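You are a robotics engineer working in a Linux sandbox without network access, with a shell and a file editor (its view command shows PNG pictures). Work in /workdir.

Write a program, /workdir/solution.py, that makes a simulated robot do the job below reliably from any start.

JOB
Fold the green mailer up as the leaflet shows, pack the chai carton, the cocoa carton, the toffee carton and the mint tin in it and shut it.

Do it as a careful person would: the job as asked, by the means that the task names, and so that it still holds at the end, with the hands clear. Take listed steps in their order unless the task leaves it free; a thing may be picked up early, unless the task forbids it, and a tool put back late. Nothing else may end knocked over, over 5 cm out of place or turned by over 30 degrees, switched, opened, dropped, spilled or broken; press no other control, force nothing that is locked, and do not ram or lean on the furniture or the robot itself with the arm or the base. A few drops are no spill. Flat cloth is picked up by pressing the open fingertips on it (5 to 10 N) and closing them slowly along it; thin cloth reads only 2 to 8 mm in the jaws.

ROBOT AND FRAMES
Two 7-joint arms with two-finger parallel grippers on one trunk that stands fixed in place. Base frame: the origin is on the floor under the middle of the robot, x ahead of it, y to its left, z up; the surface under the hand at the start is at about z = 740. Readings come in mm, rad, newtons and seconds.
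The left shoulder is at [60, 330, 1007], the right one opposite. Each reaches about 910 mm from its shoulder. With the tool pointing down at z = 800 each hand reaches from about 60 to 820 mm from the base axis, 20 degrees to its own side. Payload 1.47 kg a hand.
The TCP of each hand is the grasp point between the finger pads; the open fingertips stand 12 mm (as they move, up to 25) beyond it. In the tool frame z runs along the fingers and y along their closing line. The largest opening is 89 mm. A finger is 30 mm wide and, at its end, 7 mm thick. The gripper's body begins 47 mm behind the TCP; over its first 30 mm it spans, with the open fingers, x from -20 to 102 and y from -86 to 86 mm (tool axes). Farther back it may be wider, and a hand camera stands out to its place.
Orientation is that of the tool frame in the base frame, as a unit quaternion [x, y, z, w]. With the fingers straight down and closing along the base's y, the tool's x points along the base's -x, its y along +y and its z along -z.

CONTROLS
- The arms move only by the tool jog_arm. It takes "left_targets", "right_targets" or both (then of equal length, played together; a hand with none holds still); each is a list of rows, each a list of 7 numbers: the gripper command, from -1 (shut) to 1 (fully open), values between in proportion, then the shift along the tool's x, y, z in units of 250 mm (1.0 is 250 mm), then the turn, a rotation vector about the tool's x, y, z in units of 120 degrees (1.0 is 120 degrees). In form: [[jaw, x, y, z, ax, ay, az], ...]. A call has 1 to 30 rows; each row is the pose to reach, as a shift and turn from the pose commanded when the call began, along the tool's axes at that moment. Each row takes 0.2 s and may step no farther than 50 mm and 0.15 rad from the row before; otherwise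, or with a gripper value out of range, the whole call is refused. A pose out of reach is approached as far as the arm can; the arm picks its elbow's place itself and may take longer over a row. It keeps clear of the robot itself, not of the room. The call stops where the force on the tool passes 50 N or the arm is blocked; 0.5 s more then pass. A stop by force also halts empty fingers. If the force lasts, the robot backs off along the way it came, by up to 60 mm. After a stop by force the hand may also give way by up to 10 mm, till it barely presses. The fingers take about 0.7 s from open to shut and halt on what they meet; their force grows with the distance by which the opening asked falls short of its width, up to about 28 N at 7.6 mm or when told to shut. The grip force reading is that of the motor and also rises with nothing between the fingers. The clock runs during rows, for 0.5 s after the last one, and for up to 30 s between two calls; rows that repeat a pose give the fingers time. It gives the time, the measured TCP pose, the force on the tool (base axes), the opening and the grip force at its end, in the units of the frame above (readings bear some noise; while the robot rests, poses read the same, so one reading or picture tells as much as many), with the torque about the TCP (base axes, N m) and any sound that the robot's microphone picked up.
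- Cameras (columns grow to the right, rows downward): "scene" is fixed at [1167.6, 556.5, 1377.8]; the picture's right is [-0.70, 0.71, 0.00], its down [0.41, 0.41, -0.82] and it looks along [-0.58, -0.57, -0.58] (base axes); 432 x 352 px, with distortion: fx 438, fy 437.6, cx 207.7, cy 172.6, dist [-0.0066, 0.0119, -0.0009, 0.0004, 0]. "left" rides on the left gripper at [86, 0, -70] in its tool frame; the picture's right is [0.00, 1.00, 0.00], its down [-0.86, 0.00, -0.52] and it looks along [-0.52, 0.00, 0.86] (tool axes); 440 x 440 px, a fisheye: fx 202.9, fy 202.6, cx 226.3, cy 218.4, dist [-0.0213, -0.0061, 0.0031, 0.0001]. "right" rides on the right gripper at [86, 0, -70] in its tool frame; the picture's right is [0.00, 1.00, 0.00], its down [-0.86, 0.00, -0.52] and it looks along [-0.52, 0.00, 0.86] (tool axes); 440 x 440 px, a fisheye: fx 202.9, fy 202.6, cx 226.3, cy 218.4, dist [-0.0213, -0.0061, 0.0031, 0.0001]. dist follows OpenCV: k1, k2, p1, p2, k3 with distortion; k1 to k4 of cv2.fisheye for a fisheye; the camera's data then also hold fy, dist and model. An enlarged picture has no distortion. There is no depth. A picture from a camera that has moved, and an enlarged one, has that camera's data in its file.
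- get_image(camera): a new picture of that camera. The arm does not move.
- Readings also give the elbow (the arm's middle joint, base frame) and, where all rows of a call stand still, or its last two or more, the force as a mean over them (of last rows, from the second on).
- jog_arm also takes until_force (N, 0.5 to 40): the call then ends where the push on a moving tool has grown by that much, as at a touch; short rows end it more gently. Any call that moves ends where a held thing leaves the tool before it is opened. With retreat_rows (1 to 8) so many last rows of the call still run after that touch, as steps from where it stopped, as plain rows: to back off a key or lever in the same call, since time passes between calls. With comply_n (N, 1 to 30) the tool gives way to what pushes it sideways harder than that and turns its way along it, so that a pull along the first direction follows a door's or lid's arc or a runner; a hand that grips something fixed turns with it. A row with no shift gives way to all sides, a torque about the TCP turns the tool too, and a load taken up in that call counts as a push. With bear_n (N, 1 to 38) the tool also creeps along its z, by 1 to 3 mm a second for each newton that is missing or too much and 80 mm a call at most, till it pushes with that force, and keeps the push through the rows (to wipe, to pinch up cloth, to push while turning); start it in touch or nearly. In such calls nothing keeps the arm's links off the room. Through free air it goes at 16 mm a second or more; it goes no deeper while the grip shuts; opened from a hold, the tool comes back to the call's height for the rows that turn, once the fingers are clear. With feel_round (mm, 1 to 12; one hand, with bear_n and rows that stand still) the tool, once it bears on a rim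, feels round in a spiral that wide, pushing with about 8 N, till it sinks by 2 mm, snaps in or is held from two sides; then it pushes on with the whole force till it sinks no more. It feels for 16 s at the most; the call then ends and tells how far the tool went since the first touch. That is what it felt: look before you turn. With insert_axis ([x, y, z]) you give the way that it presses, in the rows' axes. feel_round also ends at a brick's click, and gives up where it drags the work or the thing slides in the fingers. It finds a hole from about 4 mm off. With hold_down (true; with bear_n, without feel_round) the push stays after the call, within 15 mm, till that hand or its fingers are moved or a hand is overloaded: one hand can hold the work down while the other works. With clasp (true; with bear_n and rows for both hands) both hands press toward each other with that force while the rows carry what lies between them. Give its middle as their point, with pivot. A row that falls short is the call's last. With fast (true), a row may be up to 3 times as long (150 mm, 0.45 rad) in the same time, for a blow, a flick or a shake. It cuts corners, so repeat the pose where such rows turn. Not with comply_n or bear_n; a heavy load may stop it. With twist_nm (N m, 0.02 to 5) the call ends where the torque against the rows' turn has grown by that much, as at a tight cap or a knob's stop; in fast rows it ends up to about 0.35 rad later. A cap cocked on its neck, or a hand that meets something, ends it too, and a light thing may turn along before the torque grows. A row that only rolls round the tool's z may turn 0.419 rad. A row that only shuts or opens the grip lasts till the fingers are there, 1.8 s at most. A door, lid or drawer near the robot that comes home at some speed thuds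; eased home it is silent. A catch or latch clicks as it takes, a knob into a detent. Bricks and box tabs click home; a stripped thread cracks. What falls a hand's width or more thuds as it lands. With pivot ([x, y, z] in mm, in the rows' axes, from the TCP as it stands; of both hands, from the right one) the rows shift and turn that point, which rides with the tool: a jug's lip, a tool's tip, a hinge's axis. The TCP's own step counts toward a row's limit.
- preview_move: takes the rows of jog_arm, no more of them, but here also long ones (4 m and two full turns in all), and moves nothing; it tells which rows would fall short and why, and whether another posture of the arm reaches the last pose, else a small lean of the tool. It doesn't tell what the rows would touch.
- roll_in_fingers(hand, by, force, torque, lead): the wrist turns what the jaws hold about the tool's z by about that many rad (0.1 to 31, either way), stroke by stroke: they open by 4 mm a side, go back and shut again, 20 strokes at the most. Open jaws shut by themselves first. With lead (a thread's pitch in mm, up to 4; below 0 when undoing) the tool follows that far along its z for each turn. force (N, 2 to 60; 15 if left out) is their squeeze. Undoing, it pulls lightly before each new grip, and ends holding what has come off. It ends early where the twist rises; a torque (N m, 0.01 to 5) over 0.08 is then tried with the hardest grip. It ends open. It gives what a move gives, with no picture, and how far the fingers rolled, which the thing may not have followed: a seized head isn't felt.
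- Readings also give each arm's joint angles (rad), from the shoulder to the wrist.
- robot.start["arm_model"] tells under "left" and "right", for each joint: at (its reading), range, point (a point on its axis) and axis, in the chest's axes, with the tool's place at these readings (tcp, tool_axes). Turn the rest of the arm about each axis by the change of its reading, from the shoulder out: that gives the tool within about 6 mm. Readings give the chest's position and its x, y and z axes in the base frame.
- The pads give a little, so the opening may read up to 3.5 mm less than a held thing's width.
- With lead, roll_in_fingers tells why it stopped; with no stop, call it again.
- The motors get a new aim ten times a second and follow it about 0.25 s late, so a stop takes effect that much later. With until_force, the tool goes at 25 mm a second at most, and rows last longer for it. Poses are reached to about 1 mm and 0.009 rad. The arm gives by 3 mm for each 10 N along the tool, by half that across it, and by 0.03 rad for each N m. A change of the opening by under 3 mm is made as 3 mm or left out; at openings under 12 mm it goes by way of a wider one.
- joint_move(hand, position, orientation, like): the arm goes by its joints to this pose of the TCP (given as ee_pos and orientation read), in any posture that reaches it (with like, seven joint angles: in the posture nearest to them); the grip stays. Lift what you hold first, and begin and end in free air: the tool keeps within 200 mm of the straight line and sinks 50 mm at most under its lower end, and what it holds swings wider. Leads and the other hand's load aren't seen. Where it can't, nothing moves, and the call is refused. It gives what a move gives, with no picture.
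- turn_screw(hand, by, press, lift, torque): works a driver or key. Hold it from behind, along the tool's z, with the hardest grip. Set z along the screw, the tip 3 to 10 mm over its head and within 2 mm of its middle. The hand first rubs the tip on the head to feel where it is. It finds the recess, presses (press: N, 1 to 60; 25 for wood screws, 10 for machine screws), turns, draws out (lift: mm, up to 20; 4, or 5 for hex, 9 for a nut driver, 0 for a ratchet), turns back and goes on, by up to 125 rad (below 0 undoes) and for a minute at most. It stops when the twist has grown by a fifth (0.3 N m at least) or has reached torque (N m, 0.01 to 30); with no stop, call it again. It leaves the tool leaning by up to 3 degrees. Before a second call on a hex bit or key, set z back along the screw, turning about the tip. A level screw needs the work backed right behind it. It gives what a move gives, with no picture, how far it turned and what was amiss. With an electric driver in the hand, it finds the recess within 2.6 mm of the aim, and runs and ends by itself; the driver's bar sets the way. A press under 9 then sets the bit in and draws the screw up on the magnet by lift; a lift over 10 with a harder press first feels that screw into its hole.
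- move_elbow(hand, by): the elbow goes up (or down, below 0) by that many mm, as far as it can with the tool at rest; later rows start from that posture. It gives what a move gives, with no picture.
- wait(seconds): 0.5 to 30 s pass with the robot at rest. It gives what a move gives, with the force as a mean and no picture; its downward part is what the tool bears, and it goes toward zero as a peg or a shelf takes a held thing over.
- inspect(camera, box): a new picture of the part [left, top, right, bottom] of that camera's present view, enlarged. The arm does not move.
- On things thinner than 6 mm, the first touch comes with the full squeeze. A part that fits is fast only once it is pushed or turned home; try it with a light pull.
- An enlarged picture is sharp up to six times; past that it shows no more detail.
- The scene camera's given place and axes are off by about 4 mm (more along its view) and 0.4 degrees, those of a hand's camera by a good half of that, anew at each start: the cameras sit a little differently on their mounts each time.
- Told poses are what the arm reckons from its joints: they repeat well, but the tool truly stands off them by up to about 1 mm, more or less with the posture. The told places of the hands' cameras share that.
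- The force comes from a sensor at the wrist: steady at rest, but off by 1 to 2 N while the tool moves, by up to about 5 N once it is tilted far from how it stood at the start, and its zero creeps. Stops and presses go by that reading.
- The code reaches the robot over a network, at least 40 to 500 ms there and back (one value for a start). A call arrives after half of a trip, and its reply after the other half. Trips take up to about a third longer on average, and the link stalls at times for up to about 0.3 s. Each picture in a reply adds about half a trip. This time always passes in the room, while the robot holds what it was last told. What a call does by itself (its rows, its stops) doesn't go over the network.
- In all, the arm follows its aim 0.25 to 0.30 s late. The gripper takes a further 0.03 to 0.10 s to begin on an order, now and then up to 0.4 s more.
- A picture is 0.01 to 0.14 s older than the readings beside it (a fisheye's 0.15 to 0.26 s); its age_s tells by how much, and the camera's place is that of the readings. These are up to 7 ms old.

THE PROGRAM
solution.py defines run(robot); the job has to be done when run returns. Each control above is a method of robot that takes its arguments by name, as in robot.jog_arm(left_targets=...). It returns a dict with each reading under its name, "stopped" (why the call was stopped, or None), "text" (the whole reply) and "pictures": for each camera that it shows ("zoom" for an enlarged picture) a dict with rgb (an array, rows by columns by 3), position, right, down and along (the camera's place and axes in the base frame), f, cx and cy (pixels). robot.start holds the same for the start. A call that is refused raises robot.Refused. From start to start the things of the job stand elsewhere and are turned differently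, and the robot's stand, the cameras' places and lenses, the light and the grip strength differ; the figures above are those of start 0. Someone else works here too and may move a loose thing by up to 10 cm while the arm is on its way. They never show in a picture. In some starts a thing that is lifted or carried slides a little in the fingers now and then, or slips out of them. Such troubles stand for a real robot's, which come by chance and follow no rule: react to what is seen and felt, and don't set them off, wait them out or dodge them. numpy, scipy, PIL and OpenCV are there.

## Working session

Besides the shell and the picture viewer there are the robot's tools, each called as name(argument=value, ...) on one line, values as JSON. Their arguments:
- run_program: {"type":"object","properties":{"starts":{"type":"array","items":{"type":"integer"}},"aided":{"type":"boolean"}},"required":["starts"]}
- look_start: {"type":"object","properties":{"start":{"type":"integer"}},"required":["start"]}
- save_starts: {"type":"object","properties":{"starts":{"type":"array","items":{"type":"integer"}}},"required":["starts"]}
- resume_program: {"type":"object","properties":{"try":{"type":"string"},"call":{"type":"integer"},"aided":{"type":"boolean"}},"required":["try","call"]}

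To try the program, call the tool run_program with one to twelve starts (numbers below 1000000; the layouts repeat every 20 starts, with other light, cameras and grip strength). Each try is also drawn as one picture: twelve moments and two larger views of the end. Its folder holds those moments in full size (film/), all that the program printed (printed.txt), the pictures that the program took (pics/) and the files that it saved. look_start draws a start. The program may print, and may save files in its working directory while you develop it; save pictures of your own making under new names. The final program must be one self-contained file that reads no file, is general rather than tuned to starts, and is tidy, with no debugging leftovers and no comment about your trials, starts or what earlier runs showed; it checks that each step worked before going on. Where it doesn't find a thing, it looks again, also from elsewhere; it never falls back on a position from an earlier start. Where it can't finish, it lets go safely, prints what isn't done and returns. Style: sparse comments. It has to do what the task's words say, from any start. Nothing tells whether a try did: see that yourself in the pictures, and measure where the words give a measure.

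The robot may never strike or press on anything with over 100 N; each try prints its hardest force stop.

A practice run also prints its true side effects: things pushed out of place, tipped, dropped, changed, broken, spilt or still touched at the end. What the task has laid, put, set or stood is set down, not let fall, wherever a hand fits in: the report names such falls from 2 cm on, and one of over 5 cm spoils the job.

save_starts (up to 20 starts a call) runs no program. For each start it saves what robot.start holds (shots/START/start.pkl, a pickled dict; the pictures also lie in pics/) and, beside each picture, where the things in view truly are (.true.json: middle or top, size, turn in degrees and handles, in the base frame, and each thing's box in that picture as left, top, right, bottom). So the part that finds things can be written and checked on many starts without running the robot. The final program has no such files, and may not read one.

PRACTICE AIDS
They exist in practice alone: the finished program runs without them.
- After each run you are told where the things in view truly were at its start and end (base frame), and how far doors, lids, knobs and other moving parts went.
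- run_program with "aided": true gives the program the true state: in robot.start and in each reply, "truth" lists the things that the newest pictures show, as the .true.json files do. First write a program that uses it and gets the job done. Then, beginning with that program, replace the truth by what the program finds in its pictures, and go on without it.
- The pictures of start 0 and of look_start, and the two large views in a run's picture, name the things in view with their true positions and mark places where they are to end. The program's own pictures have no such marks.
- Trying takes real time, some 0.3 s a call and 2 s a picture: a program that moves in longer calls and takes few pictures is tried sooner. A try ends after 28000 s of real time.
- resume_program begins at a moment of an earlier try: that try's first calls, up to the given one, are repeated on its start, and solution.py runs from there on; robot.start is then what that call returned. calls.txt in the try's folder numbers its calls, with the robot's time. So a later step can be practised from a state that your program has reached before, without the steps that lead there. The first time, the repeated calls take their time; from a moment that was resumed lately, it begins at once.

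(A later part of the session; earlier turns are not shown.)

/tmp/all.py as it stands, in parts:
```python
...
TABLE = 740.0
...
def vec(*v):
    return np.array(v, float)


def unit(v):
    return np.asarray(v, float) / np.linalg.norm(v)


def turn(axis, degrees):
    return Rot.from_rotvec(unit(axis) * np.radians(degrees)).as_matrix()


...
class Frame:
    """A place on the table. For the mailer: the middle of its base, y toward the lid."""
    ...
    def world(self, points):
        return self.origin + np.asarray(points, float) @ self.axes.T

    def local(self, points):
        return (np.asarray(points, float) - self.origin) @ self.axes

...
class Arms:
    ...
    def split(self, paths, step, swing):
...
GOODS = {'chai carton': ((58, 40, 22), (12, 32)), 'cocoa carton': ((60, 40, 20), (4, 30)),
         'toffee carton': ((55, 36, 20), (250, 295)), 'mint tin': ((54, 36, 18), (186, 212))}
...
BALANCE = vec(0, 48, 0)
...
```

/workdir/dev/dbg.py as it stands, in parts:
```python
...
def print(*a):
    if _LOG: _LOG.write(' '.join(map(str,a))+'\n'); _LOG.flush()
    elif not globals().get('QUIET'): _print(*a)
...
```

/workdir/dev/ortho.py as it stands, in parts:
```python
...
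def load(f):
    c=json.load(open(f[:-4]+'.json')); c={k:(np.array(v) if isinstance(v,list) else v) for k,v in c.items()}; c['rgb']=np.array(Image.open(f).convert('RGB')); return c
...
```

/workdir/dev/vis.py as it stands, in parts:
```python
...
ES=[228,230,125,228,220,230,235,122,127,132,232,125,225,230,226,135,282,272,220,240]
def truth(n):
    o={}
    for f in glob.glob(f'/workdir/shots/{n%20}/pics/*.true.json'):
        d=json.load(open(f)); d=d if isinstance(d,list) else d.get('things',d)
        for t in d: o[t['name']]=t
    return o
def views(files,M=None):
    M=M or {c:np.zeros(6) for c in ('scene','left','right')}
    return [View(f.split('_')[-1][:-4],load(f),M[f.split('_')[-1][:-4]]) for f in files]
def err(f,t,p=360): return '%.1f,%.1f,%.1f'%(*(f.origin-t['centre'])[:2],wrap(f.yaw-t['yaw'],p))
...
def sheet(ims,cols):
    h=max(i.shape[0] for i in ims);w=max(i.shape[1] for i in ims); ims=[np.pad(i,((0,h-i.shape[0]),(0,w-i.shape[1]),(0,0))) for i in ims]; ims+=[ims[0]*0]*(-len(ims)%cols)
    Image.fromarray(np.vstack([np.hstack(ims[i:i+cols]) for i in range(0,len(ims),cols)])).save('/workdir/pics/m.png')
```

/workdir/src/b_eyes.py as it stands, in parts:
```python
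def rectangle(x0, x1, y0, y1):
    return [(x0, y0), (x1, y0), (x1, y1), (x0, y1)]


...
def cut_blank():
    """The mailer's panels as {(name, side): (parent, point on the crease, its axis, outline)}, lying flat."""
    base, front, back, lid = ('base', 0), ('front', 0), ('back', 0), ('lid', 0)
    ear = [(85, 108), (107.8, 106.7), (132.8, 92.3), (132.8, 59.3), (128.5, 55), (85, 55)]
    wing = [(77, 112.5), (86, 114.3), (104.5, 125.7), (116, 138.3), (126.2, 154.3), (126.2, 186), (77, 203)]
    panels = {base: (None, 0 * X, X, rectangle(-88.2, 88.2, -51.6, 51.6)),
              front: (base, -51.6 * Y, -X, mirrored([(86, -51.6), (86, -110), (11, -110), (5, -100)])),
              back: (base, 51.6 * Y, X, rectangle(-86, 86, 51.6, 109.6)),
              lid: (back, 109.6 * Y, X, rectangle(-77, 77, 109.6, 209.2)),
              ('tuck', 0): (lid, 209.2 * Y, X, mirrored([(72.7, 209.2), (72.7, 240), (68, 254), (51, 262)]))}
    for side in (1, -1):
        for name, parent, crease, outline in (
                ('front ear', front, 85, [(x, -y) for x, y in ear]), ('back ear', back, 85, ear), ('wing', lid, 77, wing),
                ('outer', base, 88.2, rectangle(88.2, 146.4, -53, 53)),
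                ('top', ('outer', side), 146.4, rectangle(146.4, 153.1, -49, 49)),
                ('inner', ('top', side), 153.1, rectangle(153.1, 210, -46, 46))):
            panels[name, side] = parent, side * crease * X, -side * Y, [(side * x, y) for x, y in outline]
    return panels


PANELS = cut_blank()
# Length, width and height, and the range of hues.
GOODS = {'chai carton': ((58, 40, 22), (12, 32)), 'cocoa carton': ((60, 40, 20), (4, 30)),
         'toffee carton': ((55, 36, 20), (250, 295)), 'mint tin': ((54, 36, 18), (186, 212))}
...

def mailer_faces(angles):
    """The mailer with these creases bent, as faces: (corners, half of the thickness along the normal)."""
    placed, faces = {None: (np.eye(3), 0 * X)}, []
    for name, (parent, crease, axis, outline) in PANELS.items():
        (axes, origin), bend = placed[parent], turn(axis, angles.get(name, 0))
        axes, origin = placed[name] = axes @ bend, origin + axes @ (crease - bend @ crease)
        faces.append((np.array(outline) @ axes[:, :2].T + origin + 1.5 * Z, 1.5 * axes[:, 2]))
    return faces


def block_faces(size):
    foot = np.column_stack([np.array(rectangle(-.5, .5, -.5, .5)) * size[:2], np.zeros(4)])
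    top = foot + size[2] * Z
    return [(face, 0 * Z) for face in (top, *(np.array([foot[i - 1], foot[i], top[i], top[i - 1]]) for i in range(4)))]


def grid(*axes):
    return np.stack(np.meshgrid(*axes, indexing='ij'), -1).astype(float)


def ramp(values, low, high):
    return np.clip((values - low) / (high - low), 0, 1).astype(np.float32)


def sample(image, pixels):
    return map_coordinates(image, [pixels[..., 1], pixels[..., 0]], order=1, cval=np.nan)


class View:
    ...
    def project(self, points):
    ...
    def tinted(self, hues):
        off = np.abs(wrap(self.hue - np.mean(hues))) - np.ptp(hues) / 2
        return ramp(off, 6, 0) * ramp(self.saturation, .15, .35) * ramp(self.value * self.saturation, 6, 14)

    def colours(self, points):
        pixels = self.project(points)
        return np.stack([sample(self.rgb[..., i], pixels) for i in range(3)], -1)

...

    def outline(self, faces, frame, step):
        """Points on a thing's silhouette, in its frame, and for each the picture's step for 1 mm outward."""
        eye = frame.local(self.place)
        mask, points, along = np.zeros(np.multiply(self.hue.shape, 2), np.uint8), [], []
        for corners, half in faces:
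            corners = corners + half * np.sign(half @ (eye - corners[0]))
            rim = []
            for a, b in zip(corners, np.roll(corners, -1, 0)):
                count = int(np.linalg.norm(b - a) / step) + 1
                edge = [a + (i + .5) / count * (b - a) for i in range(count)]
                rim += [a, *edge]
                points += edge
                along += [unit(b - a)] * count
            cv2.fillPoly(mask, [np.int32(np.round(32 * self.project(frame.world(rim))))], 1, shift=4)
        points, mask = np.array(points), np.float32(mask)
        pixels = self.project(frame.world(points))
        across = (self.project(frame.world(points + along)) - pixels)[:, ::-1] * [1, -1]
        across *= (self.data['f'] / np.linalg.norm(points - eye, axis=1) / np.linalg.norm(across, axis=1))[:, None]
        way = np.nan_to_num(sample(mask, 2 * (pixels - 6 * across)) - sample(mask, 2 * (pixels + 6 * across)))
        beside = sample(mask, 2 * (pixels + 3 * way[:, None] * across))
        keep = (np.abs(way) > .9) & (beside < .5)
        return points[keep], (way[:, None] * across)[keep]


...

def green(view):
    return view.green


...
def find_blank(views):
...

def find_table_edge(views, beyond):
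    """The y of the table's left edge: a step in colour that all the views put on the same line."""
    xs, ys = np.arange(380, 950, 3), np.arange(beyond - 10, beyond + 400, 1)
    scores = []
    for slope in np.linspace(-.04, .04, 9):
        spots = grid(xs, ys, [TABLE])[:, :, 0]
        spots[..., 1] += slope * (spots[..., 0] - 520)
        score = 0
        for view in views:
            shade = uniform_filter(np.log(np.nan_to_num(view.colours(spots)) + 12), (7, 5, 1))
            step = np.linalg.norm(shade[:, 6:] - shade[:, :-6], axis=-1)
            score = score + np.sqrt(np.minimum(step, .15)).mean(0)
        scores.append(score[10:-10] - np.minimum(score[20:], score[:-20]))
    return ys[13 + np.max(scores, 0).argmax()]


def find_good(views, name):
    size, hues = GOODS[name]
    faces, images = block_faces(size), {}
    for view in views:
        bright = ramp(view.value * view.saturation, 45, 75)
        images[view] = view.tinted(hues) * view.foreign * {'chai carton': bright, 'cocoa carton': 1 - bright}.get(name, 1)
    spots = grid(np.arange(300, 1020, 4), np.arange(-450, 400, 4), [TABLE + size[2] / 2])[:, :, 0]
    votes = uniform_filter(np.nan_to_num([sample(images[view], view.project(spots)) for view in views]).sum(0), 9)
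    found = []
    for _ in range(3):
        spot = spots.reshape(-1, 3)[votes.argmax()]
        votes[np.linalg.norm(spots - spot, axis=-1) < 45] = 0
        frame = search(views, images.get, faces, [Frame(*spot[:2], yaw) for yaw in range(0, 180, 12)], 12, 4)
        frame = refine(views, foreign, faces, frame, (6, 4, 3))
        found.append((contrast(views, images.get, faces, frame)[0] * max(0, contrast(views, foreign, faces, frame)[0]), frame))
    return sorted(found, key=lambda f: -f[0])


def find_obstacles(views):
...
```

View /workdir/pics/m.png

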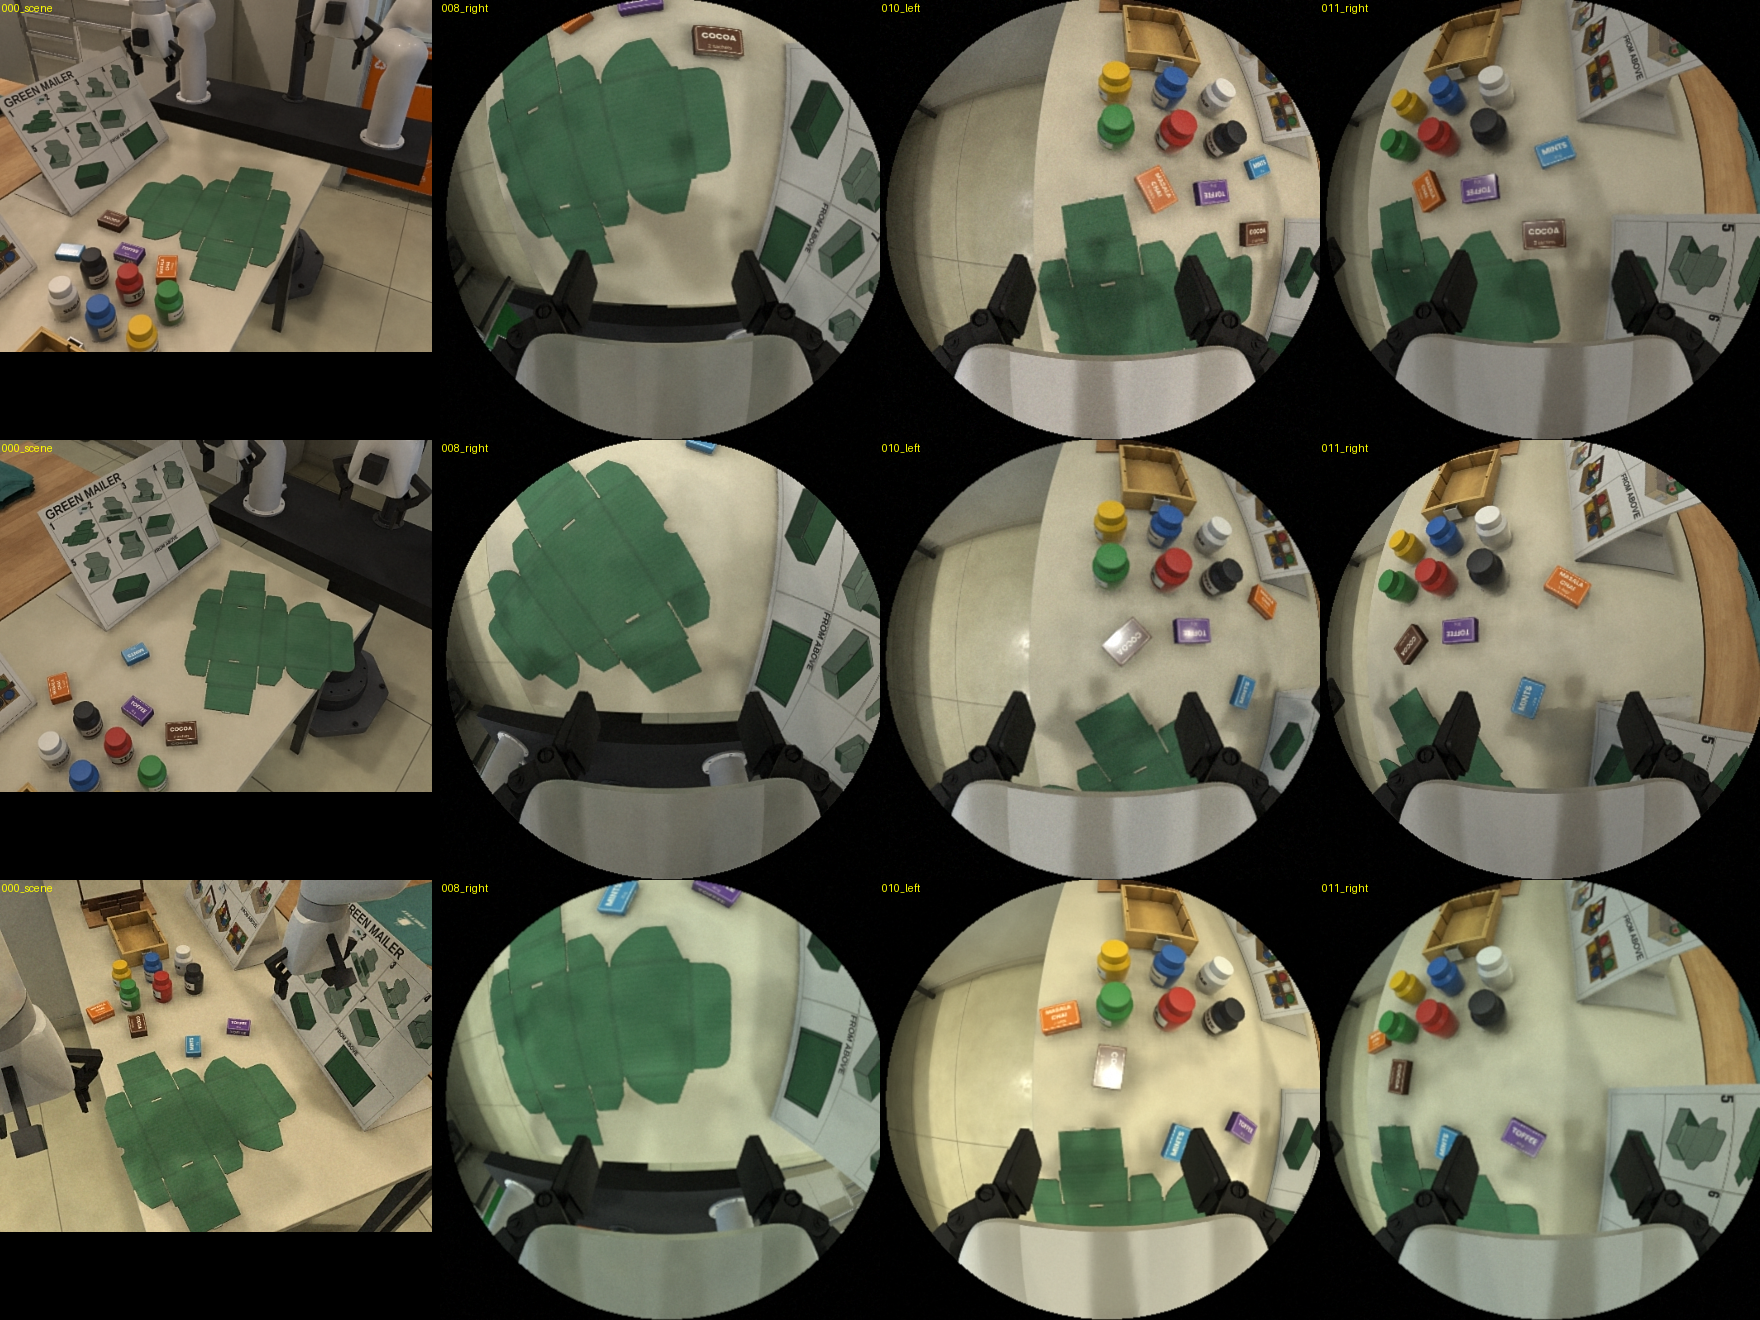

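```bash
cd /workdir && grep -n "geom" dev/sim.py | cut -c1-420 | head -20; cat > /tmp/q.py <<'E'
import sys,pickle; sys.path.insert(0,'/workdir/dev')
from vis import *
s=pickle.load(open('/workdir/shots/0/start.pkl','rb')); m=s['arm_model']; print(m['left'])
for n in range(20):
    T=truth(n); s=pickle.load(open(f'/workdir/shots/{n}/start.pkl','rb'))
    print(n,ES[n],T['green mailer']['foot_top_z'][0],'M %d,%d,%d'%(*T['green mailer']['centre'][:2],T['green mailer']['yaw']),' '.join('%d,%d,%d'%(*T[g]['centre'][:2],T[g]['yaw']%180) if g in T else '-' for g in GOODS),'L',T['leaflet']['centre'][:2],np.int32(s['left_ee_pos']),np.int32(s['right_ee_pos']))
E
python3 /tmp/q.py
```

```text
35:        return '<body name="%s">%s%s%s</body>'%(n,j,''.join('<geom %s density="170" rgba=".2 .55 .3 1" friction="%f"/>'%(mesh(k,[(x,y,z) for x,y in v for z in(-1.5,1.5)]),mu[0]) for k,v in G.items()),''.join(body(k) for k in P if P[k][0]==n))
40:        g=lambda t,c=col,f=.35:'<geom %s %s rgba="%s" friction="%f"/>'%(t,ct,c,f)
50:        for i,(r,l) in enumerate(((42,38),(45,172),(55,148))): W+='<body mocap="true" name="%sa%d"><geom name="%sarm%d" type="capsule" size="%s" rgba="%s" %s/></body>'%(h,i,h,i,S([r,l]),col,ct)
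53:    for n,(c,yaw,sz) in items.items(): W+='<body name="%s" pos="%s" euler="0 0 %f"><freejoint/><geom name="%s" type="box" size="%s" mass=".025" rgba=".8 .5 .2 1" friction=".4"/></body>'%(n,S([*c,743.2+sz[2]/2]),yaw,n,S(A(sz)/2))
54:    x='<mujoco><option timestep=".001" cone="elliptic" impratio="50" integrator="implicitfast"/><default><geom solref=".004 1" solimp=".98 .995 .001" conaffinity="7"/></default><asset>%s</asset><worldbody><geom %s rgba=".8 .78 .65 1" friction="%f"/><geom name="leaflet" type="box" size=".21 .002 .162" pos="%s" euler="35 0 0" rgba=".9 .9 .9 1"/>%s</worldbody><equality>%s</equality><actuator>%s</actuator></mujoco>'%(
88:        s.gn=[m.geom(i).name for i in range(m.ngeom)]
113:            c=s.d.contact[i]; a,b=s.gn[c.geom1],s.gn[c.geom2]; mj.mj_contactForce(s.m,s.d,i,f); w=c.frame.reshape(3,3).T@f[:3]
123:                            D=1e3*mj.mj_geomDistance(s.m,s.d,g,g2,.02,None); k=n[0]+'~'+(n2 if w not in F else w)
170:            for g in range(m.ngeom):
172:                V,Fs,N=s.hull(g); G=d.geom_xmat[g].reshape(3,3); V=(V@G.T*1e3+d.geom_xpos[g]*1e3-C)@R; N=N@G.T@R; U=np.c_[w/2+k*V[:,1],h/2-k*V[:,2]]
177:                    zb[yy[ok],xx[ok]]=z[ok]; im[yy[ok],xx[ok]]=255*m.geom_rgba[g,:3]*(.6+.4*(n@[.5,.45,.74]))
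181:        m=s.m; key=(s.gn[g],tuple(m.geom_size[g]))
183:            t=m.geom_type[g]; z=m.geom_size[g]; a=np.arange(10)*np.pi/5
184:            if t==7: i=m.geom_dataid[g]; V=m.mesh_vert[m.mesh_vertadr[i]:][:m.mesh_vertnum[i]].astype(float)
{'at': [1.11317, -0.40352, -0.60441, 2.02947, -0.22742, 1.45351, -2.56633], 'range': [[-3.05433, 3.05433], [-2.02458, 2.05949], [-3.05433, 3.05433], [-0.05236, 3.15905], [-3.05433, 3.05433], [-1.65806, 3.10669], [-3.05433, 3.05433]], 'point': [[60.0, 330.0, 0.0], [60.0, 330.0, 0.0], [9.2, 433.2, 269.5], [53.5, 410.7, 286.4], [356.0, 235.7, 321.2], [356.0, 235.7, 321.2], [419.7, 194.5, 224.1]], 'axis': [[0.0, 0.0, -1.0], [0.8971, 0.4418, 0.0], [0.1735, -0.3522, -0.9197], [0.5073, 0.8324, -0.2231], [-0.8337, 0.5396, 0.1176], [0.5434, 0.8395, 0.0009], [0.0001, -0.0011, 1.0]], 'slides': [False, False, False, False, False, False, False], 'tcp': [419.7, 194.7, 74.3], 'tool_axes': [[-1.0, -0.0008, 0.0001], [-0.0008, 1.0, 0.0011], [-0.0001, 0.0011, -1.0]]}
0 228 740.0 M 598,99,-169 819,47,28 753,-141,93 818,-46,98 873,-157,111 L [571.0, -339.0] [ 419  195 1081] [ 511 -234  993]
1 230 740.0 M 497,28,155 798,111,36 688,152,146 766,-128,83 798,31,78 L [554.0, -332.0] [ 396  238 1074] [ 431 -165 1045]Traceback (most recent call last):
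  File "/tmp/q.py", line 6, in <module>
    print(n,ES[n],T['green mailer']['foot_top_z'][0],'M %d,%d,%d'%(*T['green mailer']['centre'][:2],T['green mailer']['yaw']),' '.join('%d,%d,%d'%(*T[g]['centre'][:2],T[g]['yaw']%180) if g in T else '-' for g in GOODS),'L',T['leaflet']['centre'][:2],np.int32(s['left_ee_pos']),np.int32(s['right_ee_pos']))
                                                                                                                                                                                                                               ~^^^^^^^^^^^
KeyError: 'leaflet'
```

```bash
cd /workdir && sed -n 41,49p dev/sim.py | cut -c1-600; sed -i "s/,'L',T\['leaflet'\]\['centre'\]\[:2\]//; s/; print(m\['left'\])//" /tmp/q.py; python3 /tmp/q.py; grep -h -A12 "preview" runs/00*/log.txt | cut -c1-400 | head -20; grep -l preview dev/*
```

```text
        b=g(mesh(h+'body',[(x,s*y,z) for s in(1,-1) for x,y,z in((-20,51,-47),(32,51,-47),(-35,45,-150),(37,45,-150))]))+g(box(h+'conn',-55,-25,-17,17,-120,-80))+g(box(h+'cam',76,108,-12,12,-96,-62))
        b+=g('type="capsule" name="%sbrk" size=".005" fromto="%s"'%(h,S([38,0,-118,85,0,-85])))+g('type="cylinder" name="%sflange" size=".041" fromto="%s"'%(h,S([0,0,-150,0,0,-285])))
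        for s,k in((1,'p'),(-1,'n')):
            b+='<body name="%sf%s" gravcomp="1"><joint name="%sy%s" type="slide" axis="0 %d 0" damping="120" armature="1"/><joint name="%sz%s" type="slide" axis="0 0 1" armature="1"/>'%(h,k,h,k,s,h,k)
            b+=g(box(h+'pad'+k,-14,14,0,s*2,-40,-1),'.15 .15 .15 1',mu[1])+g(box(h+'tip'+k,-15,15,s*.6,s*6.8,-42,0),'.15 .15 .15 1',.35)+g(mesh(h+'rib'+k,[(x,s*y,z) for x in(-8,8) for y,z in((6,-8.5),(14,-8.5),(41,-76),(36,-84),(3,-50))]),'.35 .35 .35 1',.35)+'</body>'
            q=np.linspace(0,44.5,20); c=np.polyfit(q/1000,ext(2*q)/1000,4)[::-1]
            eq+='<joint joint1="%sz%s" joint2="%sy%s" polycoef="%s" solref=".004 1"/>'%(h,k,h,k,' '.join(map(str,c)))
        eq+='<joint joint1="%syp" joint2="%syn" solref=".004 1"/>'%(h,h)
        W+='<body name="%s" gravcomp="1"><joint type="free" name="%s"/><inertial pos="0 0 0" mass="2" diaginertia=".01 .01 .01"/><site name="%s"/>%s</body><body mocap="true" name="%sm"><site name="%sm"/></body>'%(h,h,h,b,h,h)
0 228 740.0 M 598,99,-169 819,47,28 753,-141,93 818,-46,98 873,-157,111 [ 419  195 1081] [ 511 -234  993]
1 230 740.0 M 497,28,155 798,111,36 688,152,146 766,-128,83 798,31,78 [ 396  238 1074] [ 431 -165 1045]
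2 125 740.0 M 559,-13,175 789,96,172 823,-92,50 806,-215,73 719,-179,124 [ 449  111 1012] [ 424 -181 1081]
3 228 740.0 M 502,108,176 775,148,76 749,-79,10 772,-7,163 654,-178,172 [ 479  235 1002] [ 375 -112 1077]
4 220 740.0 M 506,83,177 814,161,113 710,-47,23 791,-142,22 798,66,85 [ 427  177 1074] [ 431 -165 1020]
5 230 740.0 M 476,83,175 761,-144,13 780,99,12 676,-38,179 890,-154,79 [ 373  119 1080] [ 438 -149 1059]
6 235 740.0 M 487,80,138 740,166,54 757,-4,4 649,-152,39 730,-115,166 [ 429  173 1042] [ 443 -131 1043]
7 122 740.0 M 521,-86,30 881,-280,59 799,-17,133 817,-117,93 719,-222,160 [ 453   94 1038] [ 389 -251 1083]
8 127 740.0 M 488,-58,-179 711,-154,68 888,-259,91 725,-268,114 810,-225,48 [ 461   36 1012] [ 374 -271 1067]
9 132 740.0 M 508,-51,26 821,71,111 814,-291,44 774,-83,124 766,-209,144 [ 442  134 1052] [ 417 -200 1082]
10 232 740.0 M 629,88,48 877,187,166 823,-1,124 803,-198,148 747,-95,178 [ 428  175 1015] [ 417 -200 1048]
11 125 740.0 M 519,27,-176 895,85,101 817,12,172 723,-213,61 707,-91,161 [ 439  144 1005] [ 532 -245  991]
12 225 740.0 M 610,74,67 813,168,165 811,38,162 776,-57,162 743,-146,87 [ 431  166 1038] [ 434 -159 1010]
13 230 740.0 M 500,158,-178 818,135,49 672,-167,24 842,-145,7 718,16,24 [ 548  304 1007] [ 431 -167 1050]
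14 226 740.0 M 535,80,-169 807,-165,166 815,82,117 850,178,88 796,-40,173 [ 427  177 1007] [ 427 -176 1010]
15 135 740.0 M 565,4,41 737,-76,94 814,-73,79 717,-267,86 680,-164,36 [431 169 997] [ 451 -271 1022]
16 282 740.0 M 623,38,101 850,76,135 792,-52,54 923,232,115 860,-184,154 [ 399  233 1079] [ 436 -153 1045]
17 272 740.0 M 447,65,157 767,6,3 664,-119,152 817,-86,84 674,156,37 [ 409  214 1083] [ 414 -206 1043]
18 220 740.0 M 543,45,178 750,139,95 807,-36,136 827,-174,64 712,-78,54 [ 428  173 1059] [ 419 -194 1055]
19 240 740.0 M 504,48,147 766,135,23 679,159,92 785,-103,154 814,41,168 [ 491  248 1051] [ 437 -151 1032]
```

```bash
cd /workdir && python3 - <<'E'
s=open('src/b_eyes.py').read()
a=s.index('def mailer_faces'); b=s.index('def grid')
s=s[:a]+'''def mailer_faces(angles):
    """The mailer with these creases bent, as faces: (corners, half of the thickness, whether it stands true)."""
    placed, faces = {None: (np.eye(3), 0 * X)}, []
    for name, (parent, crease, axis, outline) in PANELS.items():
        (axes, origin), bend = placed[parent], turn(axis, angles.get(name, 0))
        axes, origin = placed[name] = axes @ bend, origin + axes @ (crease - bend @ crease)
        faces.append((np.array(outline) @ axes[:, :2].T + origin + 1.5 * Z, 1.5 * axes[:, 2], name[0] in SIDE_WALL))
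    return faces


def block_faces(size):
    foot = np.column_stack([np.array(rectangle(-.5, .5, -.5, .5)) * size[:2], np.zeros(4)])
    top = foot + size[2] * Z
    return [(face, 0 * Z, True) for face in (top, *(np.array([foot[i - 1], foot[i], top[i], top[i - 1]]) for i in range(4)))]


'''+s[b:]
s=s.replace("PANELS = cut_blank()\n","PANELS = cut_blank()\nSIDE_WALL = ('outer', 'top', 'inner')\n")
a=s.index('    def outline'); b=s.index('def green(')
s=s[:a]+'''    def rims(self, faces, frame):
        eye = frame.local(self.place)
        return [corners + half * np.sign(half @ (eye - corners[0])) for corners, half, _ in faces]

    def silhouette(self, faces, frame, scale=1):
        mask = np.zeros(np.multiply(self.hue.shape, scale), np.uint8)
        for rim in self.rims(faces, frame):
            rim = np.linspace(rim, np.roll(rim, -1, 0), 8, endpoint=False, axis=1).reshape(-1, 3)
            cv2.fillPoly(mask, [np.int32(np.round(16 * scale * self.project(frame.world(rim))))], 1, shift=4)
        return np.float32(mask)

    def outline(self, faces, frame, step):
        """Points on a thing's silhouette in its frame, the picture's step for 1 mm outward, and which are sure."""
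        points, along, sure = [], [], []
        for rim, (*_, true) in zip(self.rims(faces, frame), faces):
            for a, b in zip(rim, np.roll(rim, -1, 0)):
                count = int(np.linalg.norm(b - a) / step) + 1
                points += [a + (i + .5) / count * (b - a) for i in range(count)]
                along += [unit(b - a)] * count
                sure += [true or max(a[2], b[2]) < 5] * count
        points, mask = np.array(points), self.silhouette(faces, frame, 2)
        pixels = self.project(frame.world(points))
        across = (self.project(frame.world(points + along)) - pixels)[:, ::-1] * [1, -1]
        distance = np.linalg.norm(frame.world(points) - self.place, axis=1)
        across *= (self.data['f'] / distance / np.linalg.norm(across, axis=1))[:, None]
        way = np.nan_to_num(sample(mask, 2 * (pixels - 6 * across)) - sample(mask, 2 * (pixels + 6 * across)))
        keep = (np.abs(way) > .9) & (sample(mask, 2 * (pixels + 3 * way[:, None] * across)) < .5)
        return points[keep], (way[:, None] * across)[keep], np.array(sure)[keep]


def contrast(views, image, faces, frame, shifts=0 * X, gap=4):
    """How well a thing's silhouette shows in the views if it lies at this place, 1 at best."""
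    total, count = 0, 1
    for view in views:
        points, out, _ = view.outline(faces, frame, 3 * gap)
        pixels = view.project(frame.world(points) + np.reshape(shifts, (-1, 1, 3)))
        total += np.nansum(sample(image(view), pixels - gap * out) - sample(image(view), pixels + gap * out), 1)
        count += len(points)
    return total / count


def search(views, image, faces, frames, reach, step):
    """The best place within reach of one of these."""
    steps = np.arange(-(reach // step), reach // step + 1) * step
    shifts = grid(steps, steps, [0]).reshape(-1, 3)
    scores = np.array([contrast(views, image, faces, frame, shifts, step) for frame in frames])
    i, k = np.unravel_index(scores.argmax(), scores.shape)
    return Frame(*(frames[i].origin + shifts[k])[:2], frames[i].yaw)


def edges_near(view, image, faces, frame, reach):
    """Sure points of a silhouette, their outward steps, and where the picture shows them."""
    points, out, sure = view.outline(faces, frame, 5)
    line = view.project(frame.world(points)) + np.linspace(-reach, reach, 41)[:, None, None] * out
    pixel = out / np.linalg.norm(out, axis=1, keepdims=True)

    def drop(values, width):
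        return np.nan_to_num(sample(values, line - width * pixel) - sample(values, line + width * pixel))

    strength = np.linalg.norm([drop(view.rgb[..., i], .7) for i in range(3)], axis=0) * (drop(image(view), 2.5) > .4)
    best = strength.argmax(0)
    found = sure & (best % 40 > 0)
    return points[found], out[found], line[best, np.arange(len(best))][found]


def refine(views, image, faces, frame, reaches=(8, 5, 3), calibrate=False):
    """Fit a thing's place, and the cameras' mounts if asked, to the edges near its silhouette."""
    mounts = {view.camera: view.mount for view in views if calibrate}
    slack = np.ravel([vec(3, 3, 5, .005, .005, .005) * (1 if camera == 'scene' else .5) for camera in mounts])

    def misfit(values):
        for mount, part in zip(mounts.values(), (values[4:] * slack).reshape(-1, 6)):
            mount[:] = part
        errors = [values[3:] * 2, (values[:3] - first) / 30]
        for view, (points, out, seen) in edges.items():
            size = np.linalg.norm(out, axis=1)
            off = np.sum((view.project(Frame(*values[:3]).world(points)) - seen) * out, 1) / size + values[3]
            errors.append(np.arctan(off / np.hypot(.7, .5 * size) * 4 / reach) * reach / 4)
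        return np.concatenate(errors)

    first = vec(*frame.origin[:2], frame.yaw)
    values = np.r_[first, 0, np.ravel(list(mounts.values())) / slack]
    for reach in reaches:
        edges = {view: edges_near(view, image, faces, frame, reach) for view in views}
        values = least_squares(misfit, values, max_nfev=25).x
        misfit(values)
        frame = Frame(*values[:3])
    frame.bias = values[3]
    return frame


'''+s[b:]
open('src/b_eyes.py','w').write(s)
E
cat > /tmp/v1.py <<'E'
import sys; sys.path.insert(0,'/workdir/dev')
from vis import *
R=[]
for n in (20,27,31,36):
    fs=[f for f in sorted(glob.glob(f'/workdir/runs/024_start{n}/pics/*.png')) if int(f.split('/')[-1][:3]) in (0,3,4,7,8)]
    V=views(fs); T=truth(n); t=time.time()
    f=find_blank(V); f=refine(V,green,mailer_faces({}),f,(10,6,4,3),True)
    print(n,err(f,T['green mailer']),'b%.2f'%f.bias,[(np.round(v.mount[:3],1).tolist(),np.round(np.degrees(v.mount[3:]),2).tolist()) for v in V[:3]],'%.1f'%(time.time()-t))
    print('   single',[err(refine([v],green,mailer_faces({}),f),T['green mailer']) for v in V])
    for v in V:
        if v.camera=='scene': continue
        p,o,s=edges_near(v,green,mailer_faces({}),f,4); px=v.project(f.world(p))
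        J=np.stack([v.project(f.world(p+X))-px,v.project(f.world(p+Y))-px],-1); n_=np.einsum('ni,nij->nj',o,J)
        R+=list(np.c_[p[:,:2],np.sum((s-px)*o,1)/np.linalg.norm(n_,axis=1)])
R=np.array(R); R[:,0]=abs(R[:,0]); K=np.round(R[:,:2]/12).astype(int); o=''
for k in np.unique(K,axis=0):
    m=(K==k).all(1)
    if m.sum()>25: o+='(%d,%d)%+.1f '%(*R[m,:2].mean(0),np.median(R[m,2]))
print(o)
E
python3 /tmp/v1.py
```

```text
20 -0.1,-0.1,-0.3 b0.26 [([1.2, -1.2, -2.0], [-0.09, -0.02, -0.21]), ([1.5, 1.3, -7.2], [-0.15, 0.1, 0.05]), ([-0.3, -1.5, -2.3], [-0.08, 0.04, 0.15])] 3.4
   single ['-0.3,-0.3,-0.4', '-0.5,-0.4,-0.2', '-0.1,-0.1,-0.2', '-0.1,-0.1,-0.3', '0.1,-0.1,-0.3', '-0.2,-0.1,-0.2', '-0.2,-0.0,-0.2']
27 0.2,0.6,-0.3 b0.03 [([1.4, 0.9, -0.8], [-0.11, -0.14, 0.02]), ([-0.4, 1.1, -4.2], [-0.12, -0.09, 0.28]), ([0.9, -1.0, 4.3], [-0.11, 0.01, -0.06])] 4.0
   single ['0.3,0.1,-0.3', '-0.0,0.4,-0.3', '0.2,0.6,-0.4', '0.5,0.5,-0.3', '0.4,1.4,-0.3', '0.4,0.2,-0.3', '-0.4,0.7,-0.3']
31 0.6,-1.0,0.2 b0.18 [([-2.3, 2.3, -2.0], [-0.11, 0.1, -0.15]), ([-0.8, -0.6, -3.4], [0.08, 0.03, -0.06]), ([-0.8, -1.4, 2.2], [-0.03, -0.03, -0.04])] 4.2
   single ['0.5,-1.0,0.2', '0.4,-1.2,0.3', '0.6,-1.0,0.2', '0.1,-1.3,0.2', '1.1,-1.0,0.2', '0.3,-1.0,0.3', '1.0,-0.8,0.1']
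36 1.1,-0.5,0.2 b-0.03 [([-1.1, 1.4, -4.1], [0.03, 0.16, -0.15]), ([1.2, 1.8, -1.1], [-0.1, 0.13, -0.04]), ([0.3, 2.9, -4.5], [-0.52, 0.02, -0.03])] 3.3
   single ['0.9,-1.2,0.3', '1.1,-0.5,0.1', '1.0,-0.6,0.2', '1.1,-0.6,0.2', '1.5,-0.3,0.2', '0.9,-1.0,0.2', '1.0,0.1,0.2']
(3,-100)-0.2 (3,262)-0.2 (10,-107)-0.5 (12,262)-0.3 (22,-110)+0.0 (24,262)-0.3 (36,-110)+0.0 (36,262)-0.3 (48,-110)+0.0 (48,261)+0.0 (60,-110)+0.0 (63,256)+0.7 (57,259)+1.3 (71,-110)+0.0 (76,206)+1.4 (72,215)+0.0 (72,228)+0.0 (72,240)+0.2 (69,249)+0.4 (83,-109)+0.0 (87,107)+0.2 (87,115)+0.8 (83,200)+0.6 (96,-107)+0.0 (96,107)-0.2 (95,120)+1.3 (97,196)+0.4 (107,-106)+0.0 (107,106)-0.4 (102,124)+0.5 (108,130)+0.2 (108,192)+0.3 (114,-103)-0.1 (120,-99)+0.0 (120,99)-0.4 (114,103)-0.2 (114,136)-0.2 (119,144)+0.0 (124,152)+0.1 (119,188)+0.2 (128,-94)-0.2 (132,-85)+0.0 (132,-71)+0.1 (132,-60)+0.0 (134,-53)+0.3 (134,53)+0.2 (132,60)+0.2 (132,71)+0.0 (132,85)+0.0 (128,94)-0.4 (126,158)+0.2 (126,167)+0.2 (126,179)+0.3 (144,-51)+0.5 (143,51)+0.4 (155,-46)+2.4 (155,46)+2.5 (167,-46)+2.2 (167,46)+2.5 (179,-46)+1.7 (179,46)+1.8 (191,-46)+1.2 (191,46)+1.1 (202,-46)+0.5 (201,46)+0.6 (210,-43)-0.3 (210,-36)+0.1 (210,-24)+0.0 (210,-12)+0.5 (210,0)+0.9 (210,12)+0.7 (210,24)+0.2 (210,36)+0.0 
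```

```bash
cd /workdir && python3 - <<'E'
s=open('src/b_eyes.py').read()
s=s.replace("rectangle(153.1, 210, -46, 46)","[(153.1, -48.7), (210, -46), (210, 46), (153.1, 48.7)]")
s=s.replace("(86, 114.3), (104.5, 125.7), (116, 138.3), (126.2, 154.3), (126.2, 186), (77, 203)]","(86, 113.6), (97, 119.3), (116, 138.3), (126.2, 154.3), (126.2, 186), (77, 203.6)]")
s=s.replace("(68, 254), (51, 262)","(68, 254), (60, 259.5), (50, 261.7)")
a=s.index('def find_table_edge')
s=s[:a]+'''def find_table_edge(views, beyond):
    """The y of the table's left edge: a step in colour that the views from above it all put on one line."""
    xs, ys = np.arange(400, 950, 3), np.arange(beyond - 10, beyond + 400)
    scores = []
    for slope in np.linspace(-.03, .03, 7):
        spots = grid(xs, ys, [TABLE])[:, :, 0]
        spots[..., 1] += slope * (spots[..., 0] - 500)
        steps = []
        for view in views:
            shade = uniform_filter(np.log(np.nan_to_num(view.colours(spots)) + 12), (15, 3, 1))
            step = np.minimum(np.linalg.norm(shade[:, 4:] - shade[:, :-4], axis=-1), .08).mean(0)
            steps.append(step[8:-8] - (step[16:] + step[:-16]) / 2)
        scores.append(np.sqrt(np.maximum(steps, 0)).sum(0))
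    global DBG; DBG=np.max(scores, 0), ys[10:-10]
    return ys[10 + np.max(scores, 0).argmax()]


def find_good(views, name):
    size, hues = GOODS[name]
    faces, images = block_faces(size), {}
    for view in views:
        bright = ramp(view.value * view.saturation, 45, 75)
        images[view] = view.tinted(hues) * view.foreign * {'chai carton': bright, 'cocoa carton': 1 - bright}.get(name, 1)
    spots = grid(np.arange(300, 1020, 4), np.arange(-450, 400, 4), [TABLE + size[2] / 2])[:, :, 0]
    votes = uniform_filter(np.nan_to_num([sample(images[view], view.project(spots)) for view in views]).sum(0), 9)
    found = []
    for _ in range(3):
        spot = spots.reshape(-1, 3)[votes.argmax()]
        votes[np.linalg.norm(spots - spot, axis=-1) < 45] = 0
        frame = search(views, images.get, faces, [Frame(*spot[:2], yaw) for yaw in range(0, 180, 12)], 12, 4)
        frame = refine(views, foreign, faces, frame, (6, 4, 3))
        found.append((contrast(views, images.get, faces, frame)[0], max(0, contrast(views, foreign, faces, frame)[0]), frame))
    return sorted(found, key=lambda f: -f[0] * f[1])
'''
open('src/b_eyes.py','w').write(s)
E
cat > /tmp/v2.py <<'E'
import sys; sys.path.insert(0,'/workdir/dev')
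from vis import *
ims=[]
for n in (20,27,31,36):
    fs=[f for f in sorted(glob.glob(f'/workdir/runs/024_start{n}/pics/*.png')) if int(f.split('/')[-1][:3]) in (0,3,4,7,8,10,11,12)]
    A=views(fs); V=A[:7]; T=truth(n)
    f=find_blank(V); f=refine(V,green,mailer_faces({}),f,(10,6,4,3),True)
    e=find_table_edge([v for v in V if v.camera!='scene'],int(f.world(BALANCE)[1])); import vis; s,y=vis.DBG
    print(n,err(f,T['green mailer']),'edge',e-ES[n%20],'%.2f %.2f'%(s.max(),s[abs(y-e)>10].max()))
    for g in GOODS:
        t=time.time(); c=find_good(A[7:],g); print('   ',g,err(c[0][2],T[g],180),['%.2f %.2f'%k[:2] for k in c],'%.1fs'%(time.time()-t))
    ims+=[np.uint8(np.dstack([v.foreign*255]*3)) for v in A[7:]]
sheet(ims,6)
E
python3 /tmp/v2.py; python3 -c "
from PIL import Image; i=Image.open('/workdir/pics/m.png'); i.resize((i.width*2//3,i.height*2//3)).save('/workdir/pics/m.png')"
```

```text
20 -0.2,-0.1,-0.2 edge 1 1.03 0.61
    chai carton -0.3,-0.4,0.9 ['0.81 0.92', '0.23 0.32', '0.14 0.23'] 0.8s
    cocoa carton -0.3,-1.7,-0.3 ['0.63 0.71', '0.26 0.33', '0.13 0.15'] 0.8s
    toffee carton 0.3,0.1,-0.0 ['0.50 0.90', '0.06 0.16', '0.07 0.04'] 0.7s
    mint tin 0.9,-0.8,1.3 ['0.61 0.90', '0.26 0.38', '0.04 0.08'] 0.8s
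27 0.1,0.6,-0.3 edge 7 0.92 0.51
    chai carton -0.2,1.8,-1.1 ['0.78 0.87', '0.34 0.33', '0.25 0.25'] 0.6s
    cocoa carton 0.6,-0.5,0.9 ['0.45 0.56', '0.16 0.37', '0.12 0.19'] 0.8s
    toffee carton -0.5,-0.5,-0.7 ['0.49 0.92', '0.14 0.30', '0.16 0.17'] 0.8s
    mint tin -0.8,2.0,-1.0 ['0.69 0.89', '0.11 0.29', '0.09 0.18'] 0.7s
31 0.6,-1.0,0.2 edge 11 0.84 0.72
    chai carton 0.7,1.1,1.1 ['0.51 0.55', '0.19 0.33', '0.13 0.17'] 0.9s
    cocoa carton 0.9,-0.7,-1.4 ['0.22 0.51', '0.10 0.20', '0.07 0.12'] 0.9s
    toffee carton 1.3,-0.7,0.4 ['0.28 0.94', '0.05 0.11', '0.01 0.01'] 0.8s
    mint tin 1.0,-1.7,0.2 ['0.47 0.79', '0.24 0.23', '0.15 0.20'] 0.7s
36 1.0,-0.5,0.2 edge -2 1.06 0.53
    chai carton 1.6,-0.6,-0.1 ['0.91 0.95', '0.26 0.33', '0.24 0.31'] 0.5s
    cocoa carton 2.0,-1.3,-0.2 ['0.36 0.52', '0.10 0.21', '0.08 0.04'] 0.6s
    toffee carton 1.5,0.4,0.9 ['0.31 0.95', '0.07 0.13', '0.03 0.12'] 0.6s
    mint tin 1.8,-0.6,-0.1 ['0.52 0.92', '0.15 0.21', '-0.04 0.02'] 0.6s
```

View /workdir/pics/m.png

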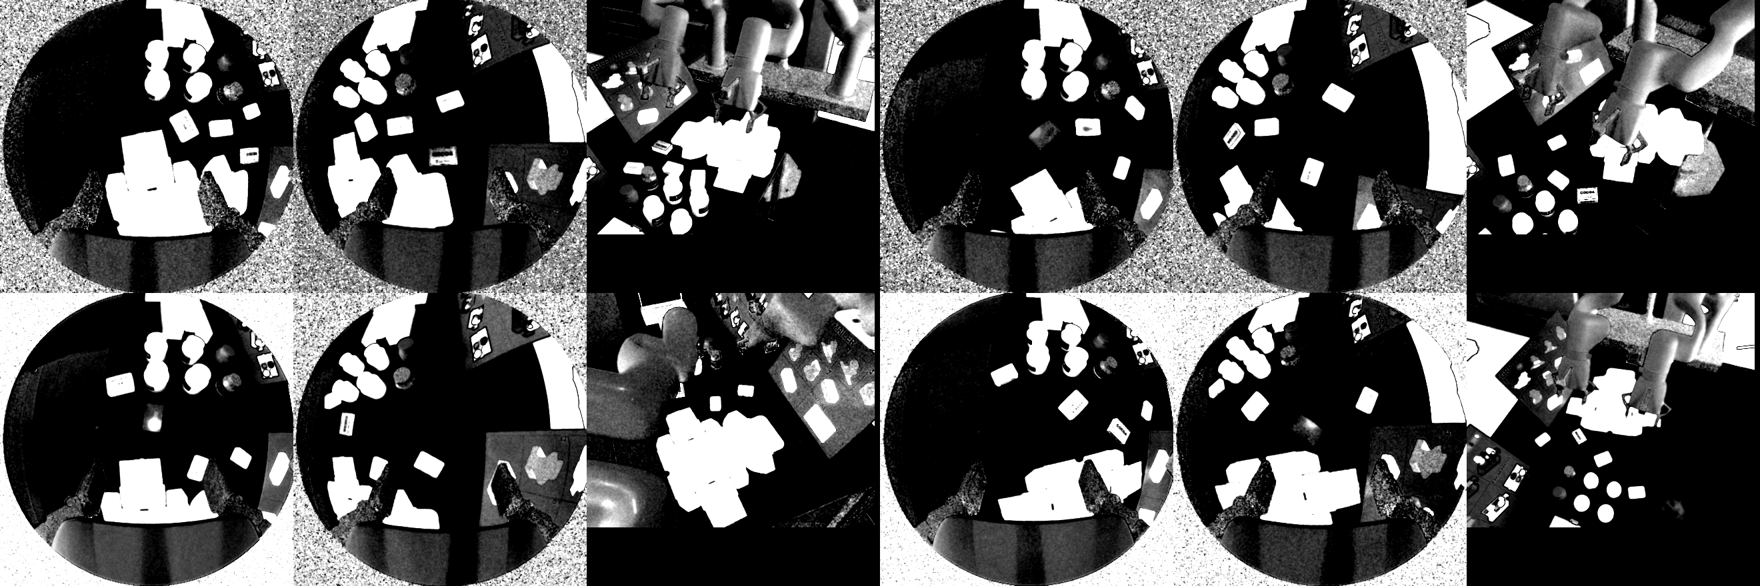

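```bash
cd /workdir && cat > /tmp/v3.py <<'E'
import sys; sys.path.insert(0,'/workdir/dev')
from vis import *
import vis
ims=[]
for n in (20,27,31,36):
    fs=[f for f in sorted(glob.glob(f'/workdir/runs/024_start{n}/pics/*.png')) if int(f.split('/')[-1][:3]) in (0,3,4,7,8,10,11,12)]
    A=views(fs); V=A[:7]; T=truth(n); E=ES[n%20]
    f=find_blank(V); f=refine(V,green,mailer_faces({}),f,(10,6,4,3),True)
    print(n,[(v.camera[0],int(find_table_edge([v],E-40)-E)) for v in A])
    for v in A:
        im=np.nan_to_num(v.colours(grid(np.arange(1100,300,-4),np.arange(E+40,E-40,-.5),[TABLE])[:,:,0])); m=np.median(im[im>60]) if (im>60).any() else 100
        im=np.uint8(np.clip((im-m)*2.5+140,0,255)); im[::10,80]=(255,0,0); ims.append(im)
sheet(ims,10)
E
python3 /tmp/v3.py
```

```text
20 [('l', 2), ('r', 3), ('s', 216), ('l', 1), ('r', 8), ('l', 40), ('r', 1), ('l', 2), ('r', 3), ('s', 216)]
27 [('l', 7), ('r', 9), ('s', 12), ('l', 11), ('r', 4), ('l', 200), ('r', 201), ('l', 9), ('r', 69), ('s', 13)]
31 [('l', 149), ('r', 13), ('s', 138), ('l', 4), ('r', 11), ('l', 62), ('r', 25), ('l', 170), ('r', 67), ('s', -37)]
36 [('l', -6), ('r', -3), ('s', 342), ('l', -6), ('r', 117), ('l', -3), ('r', -2), ('l', -3), ('r', -3), ('s', 342)]
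```

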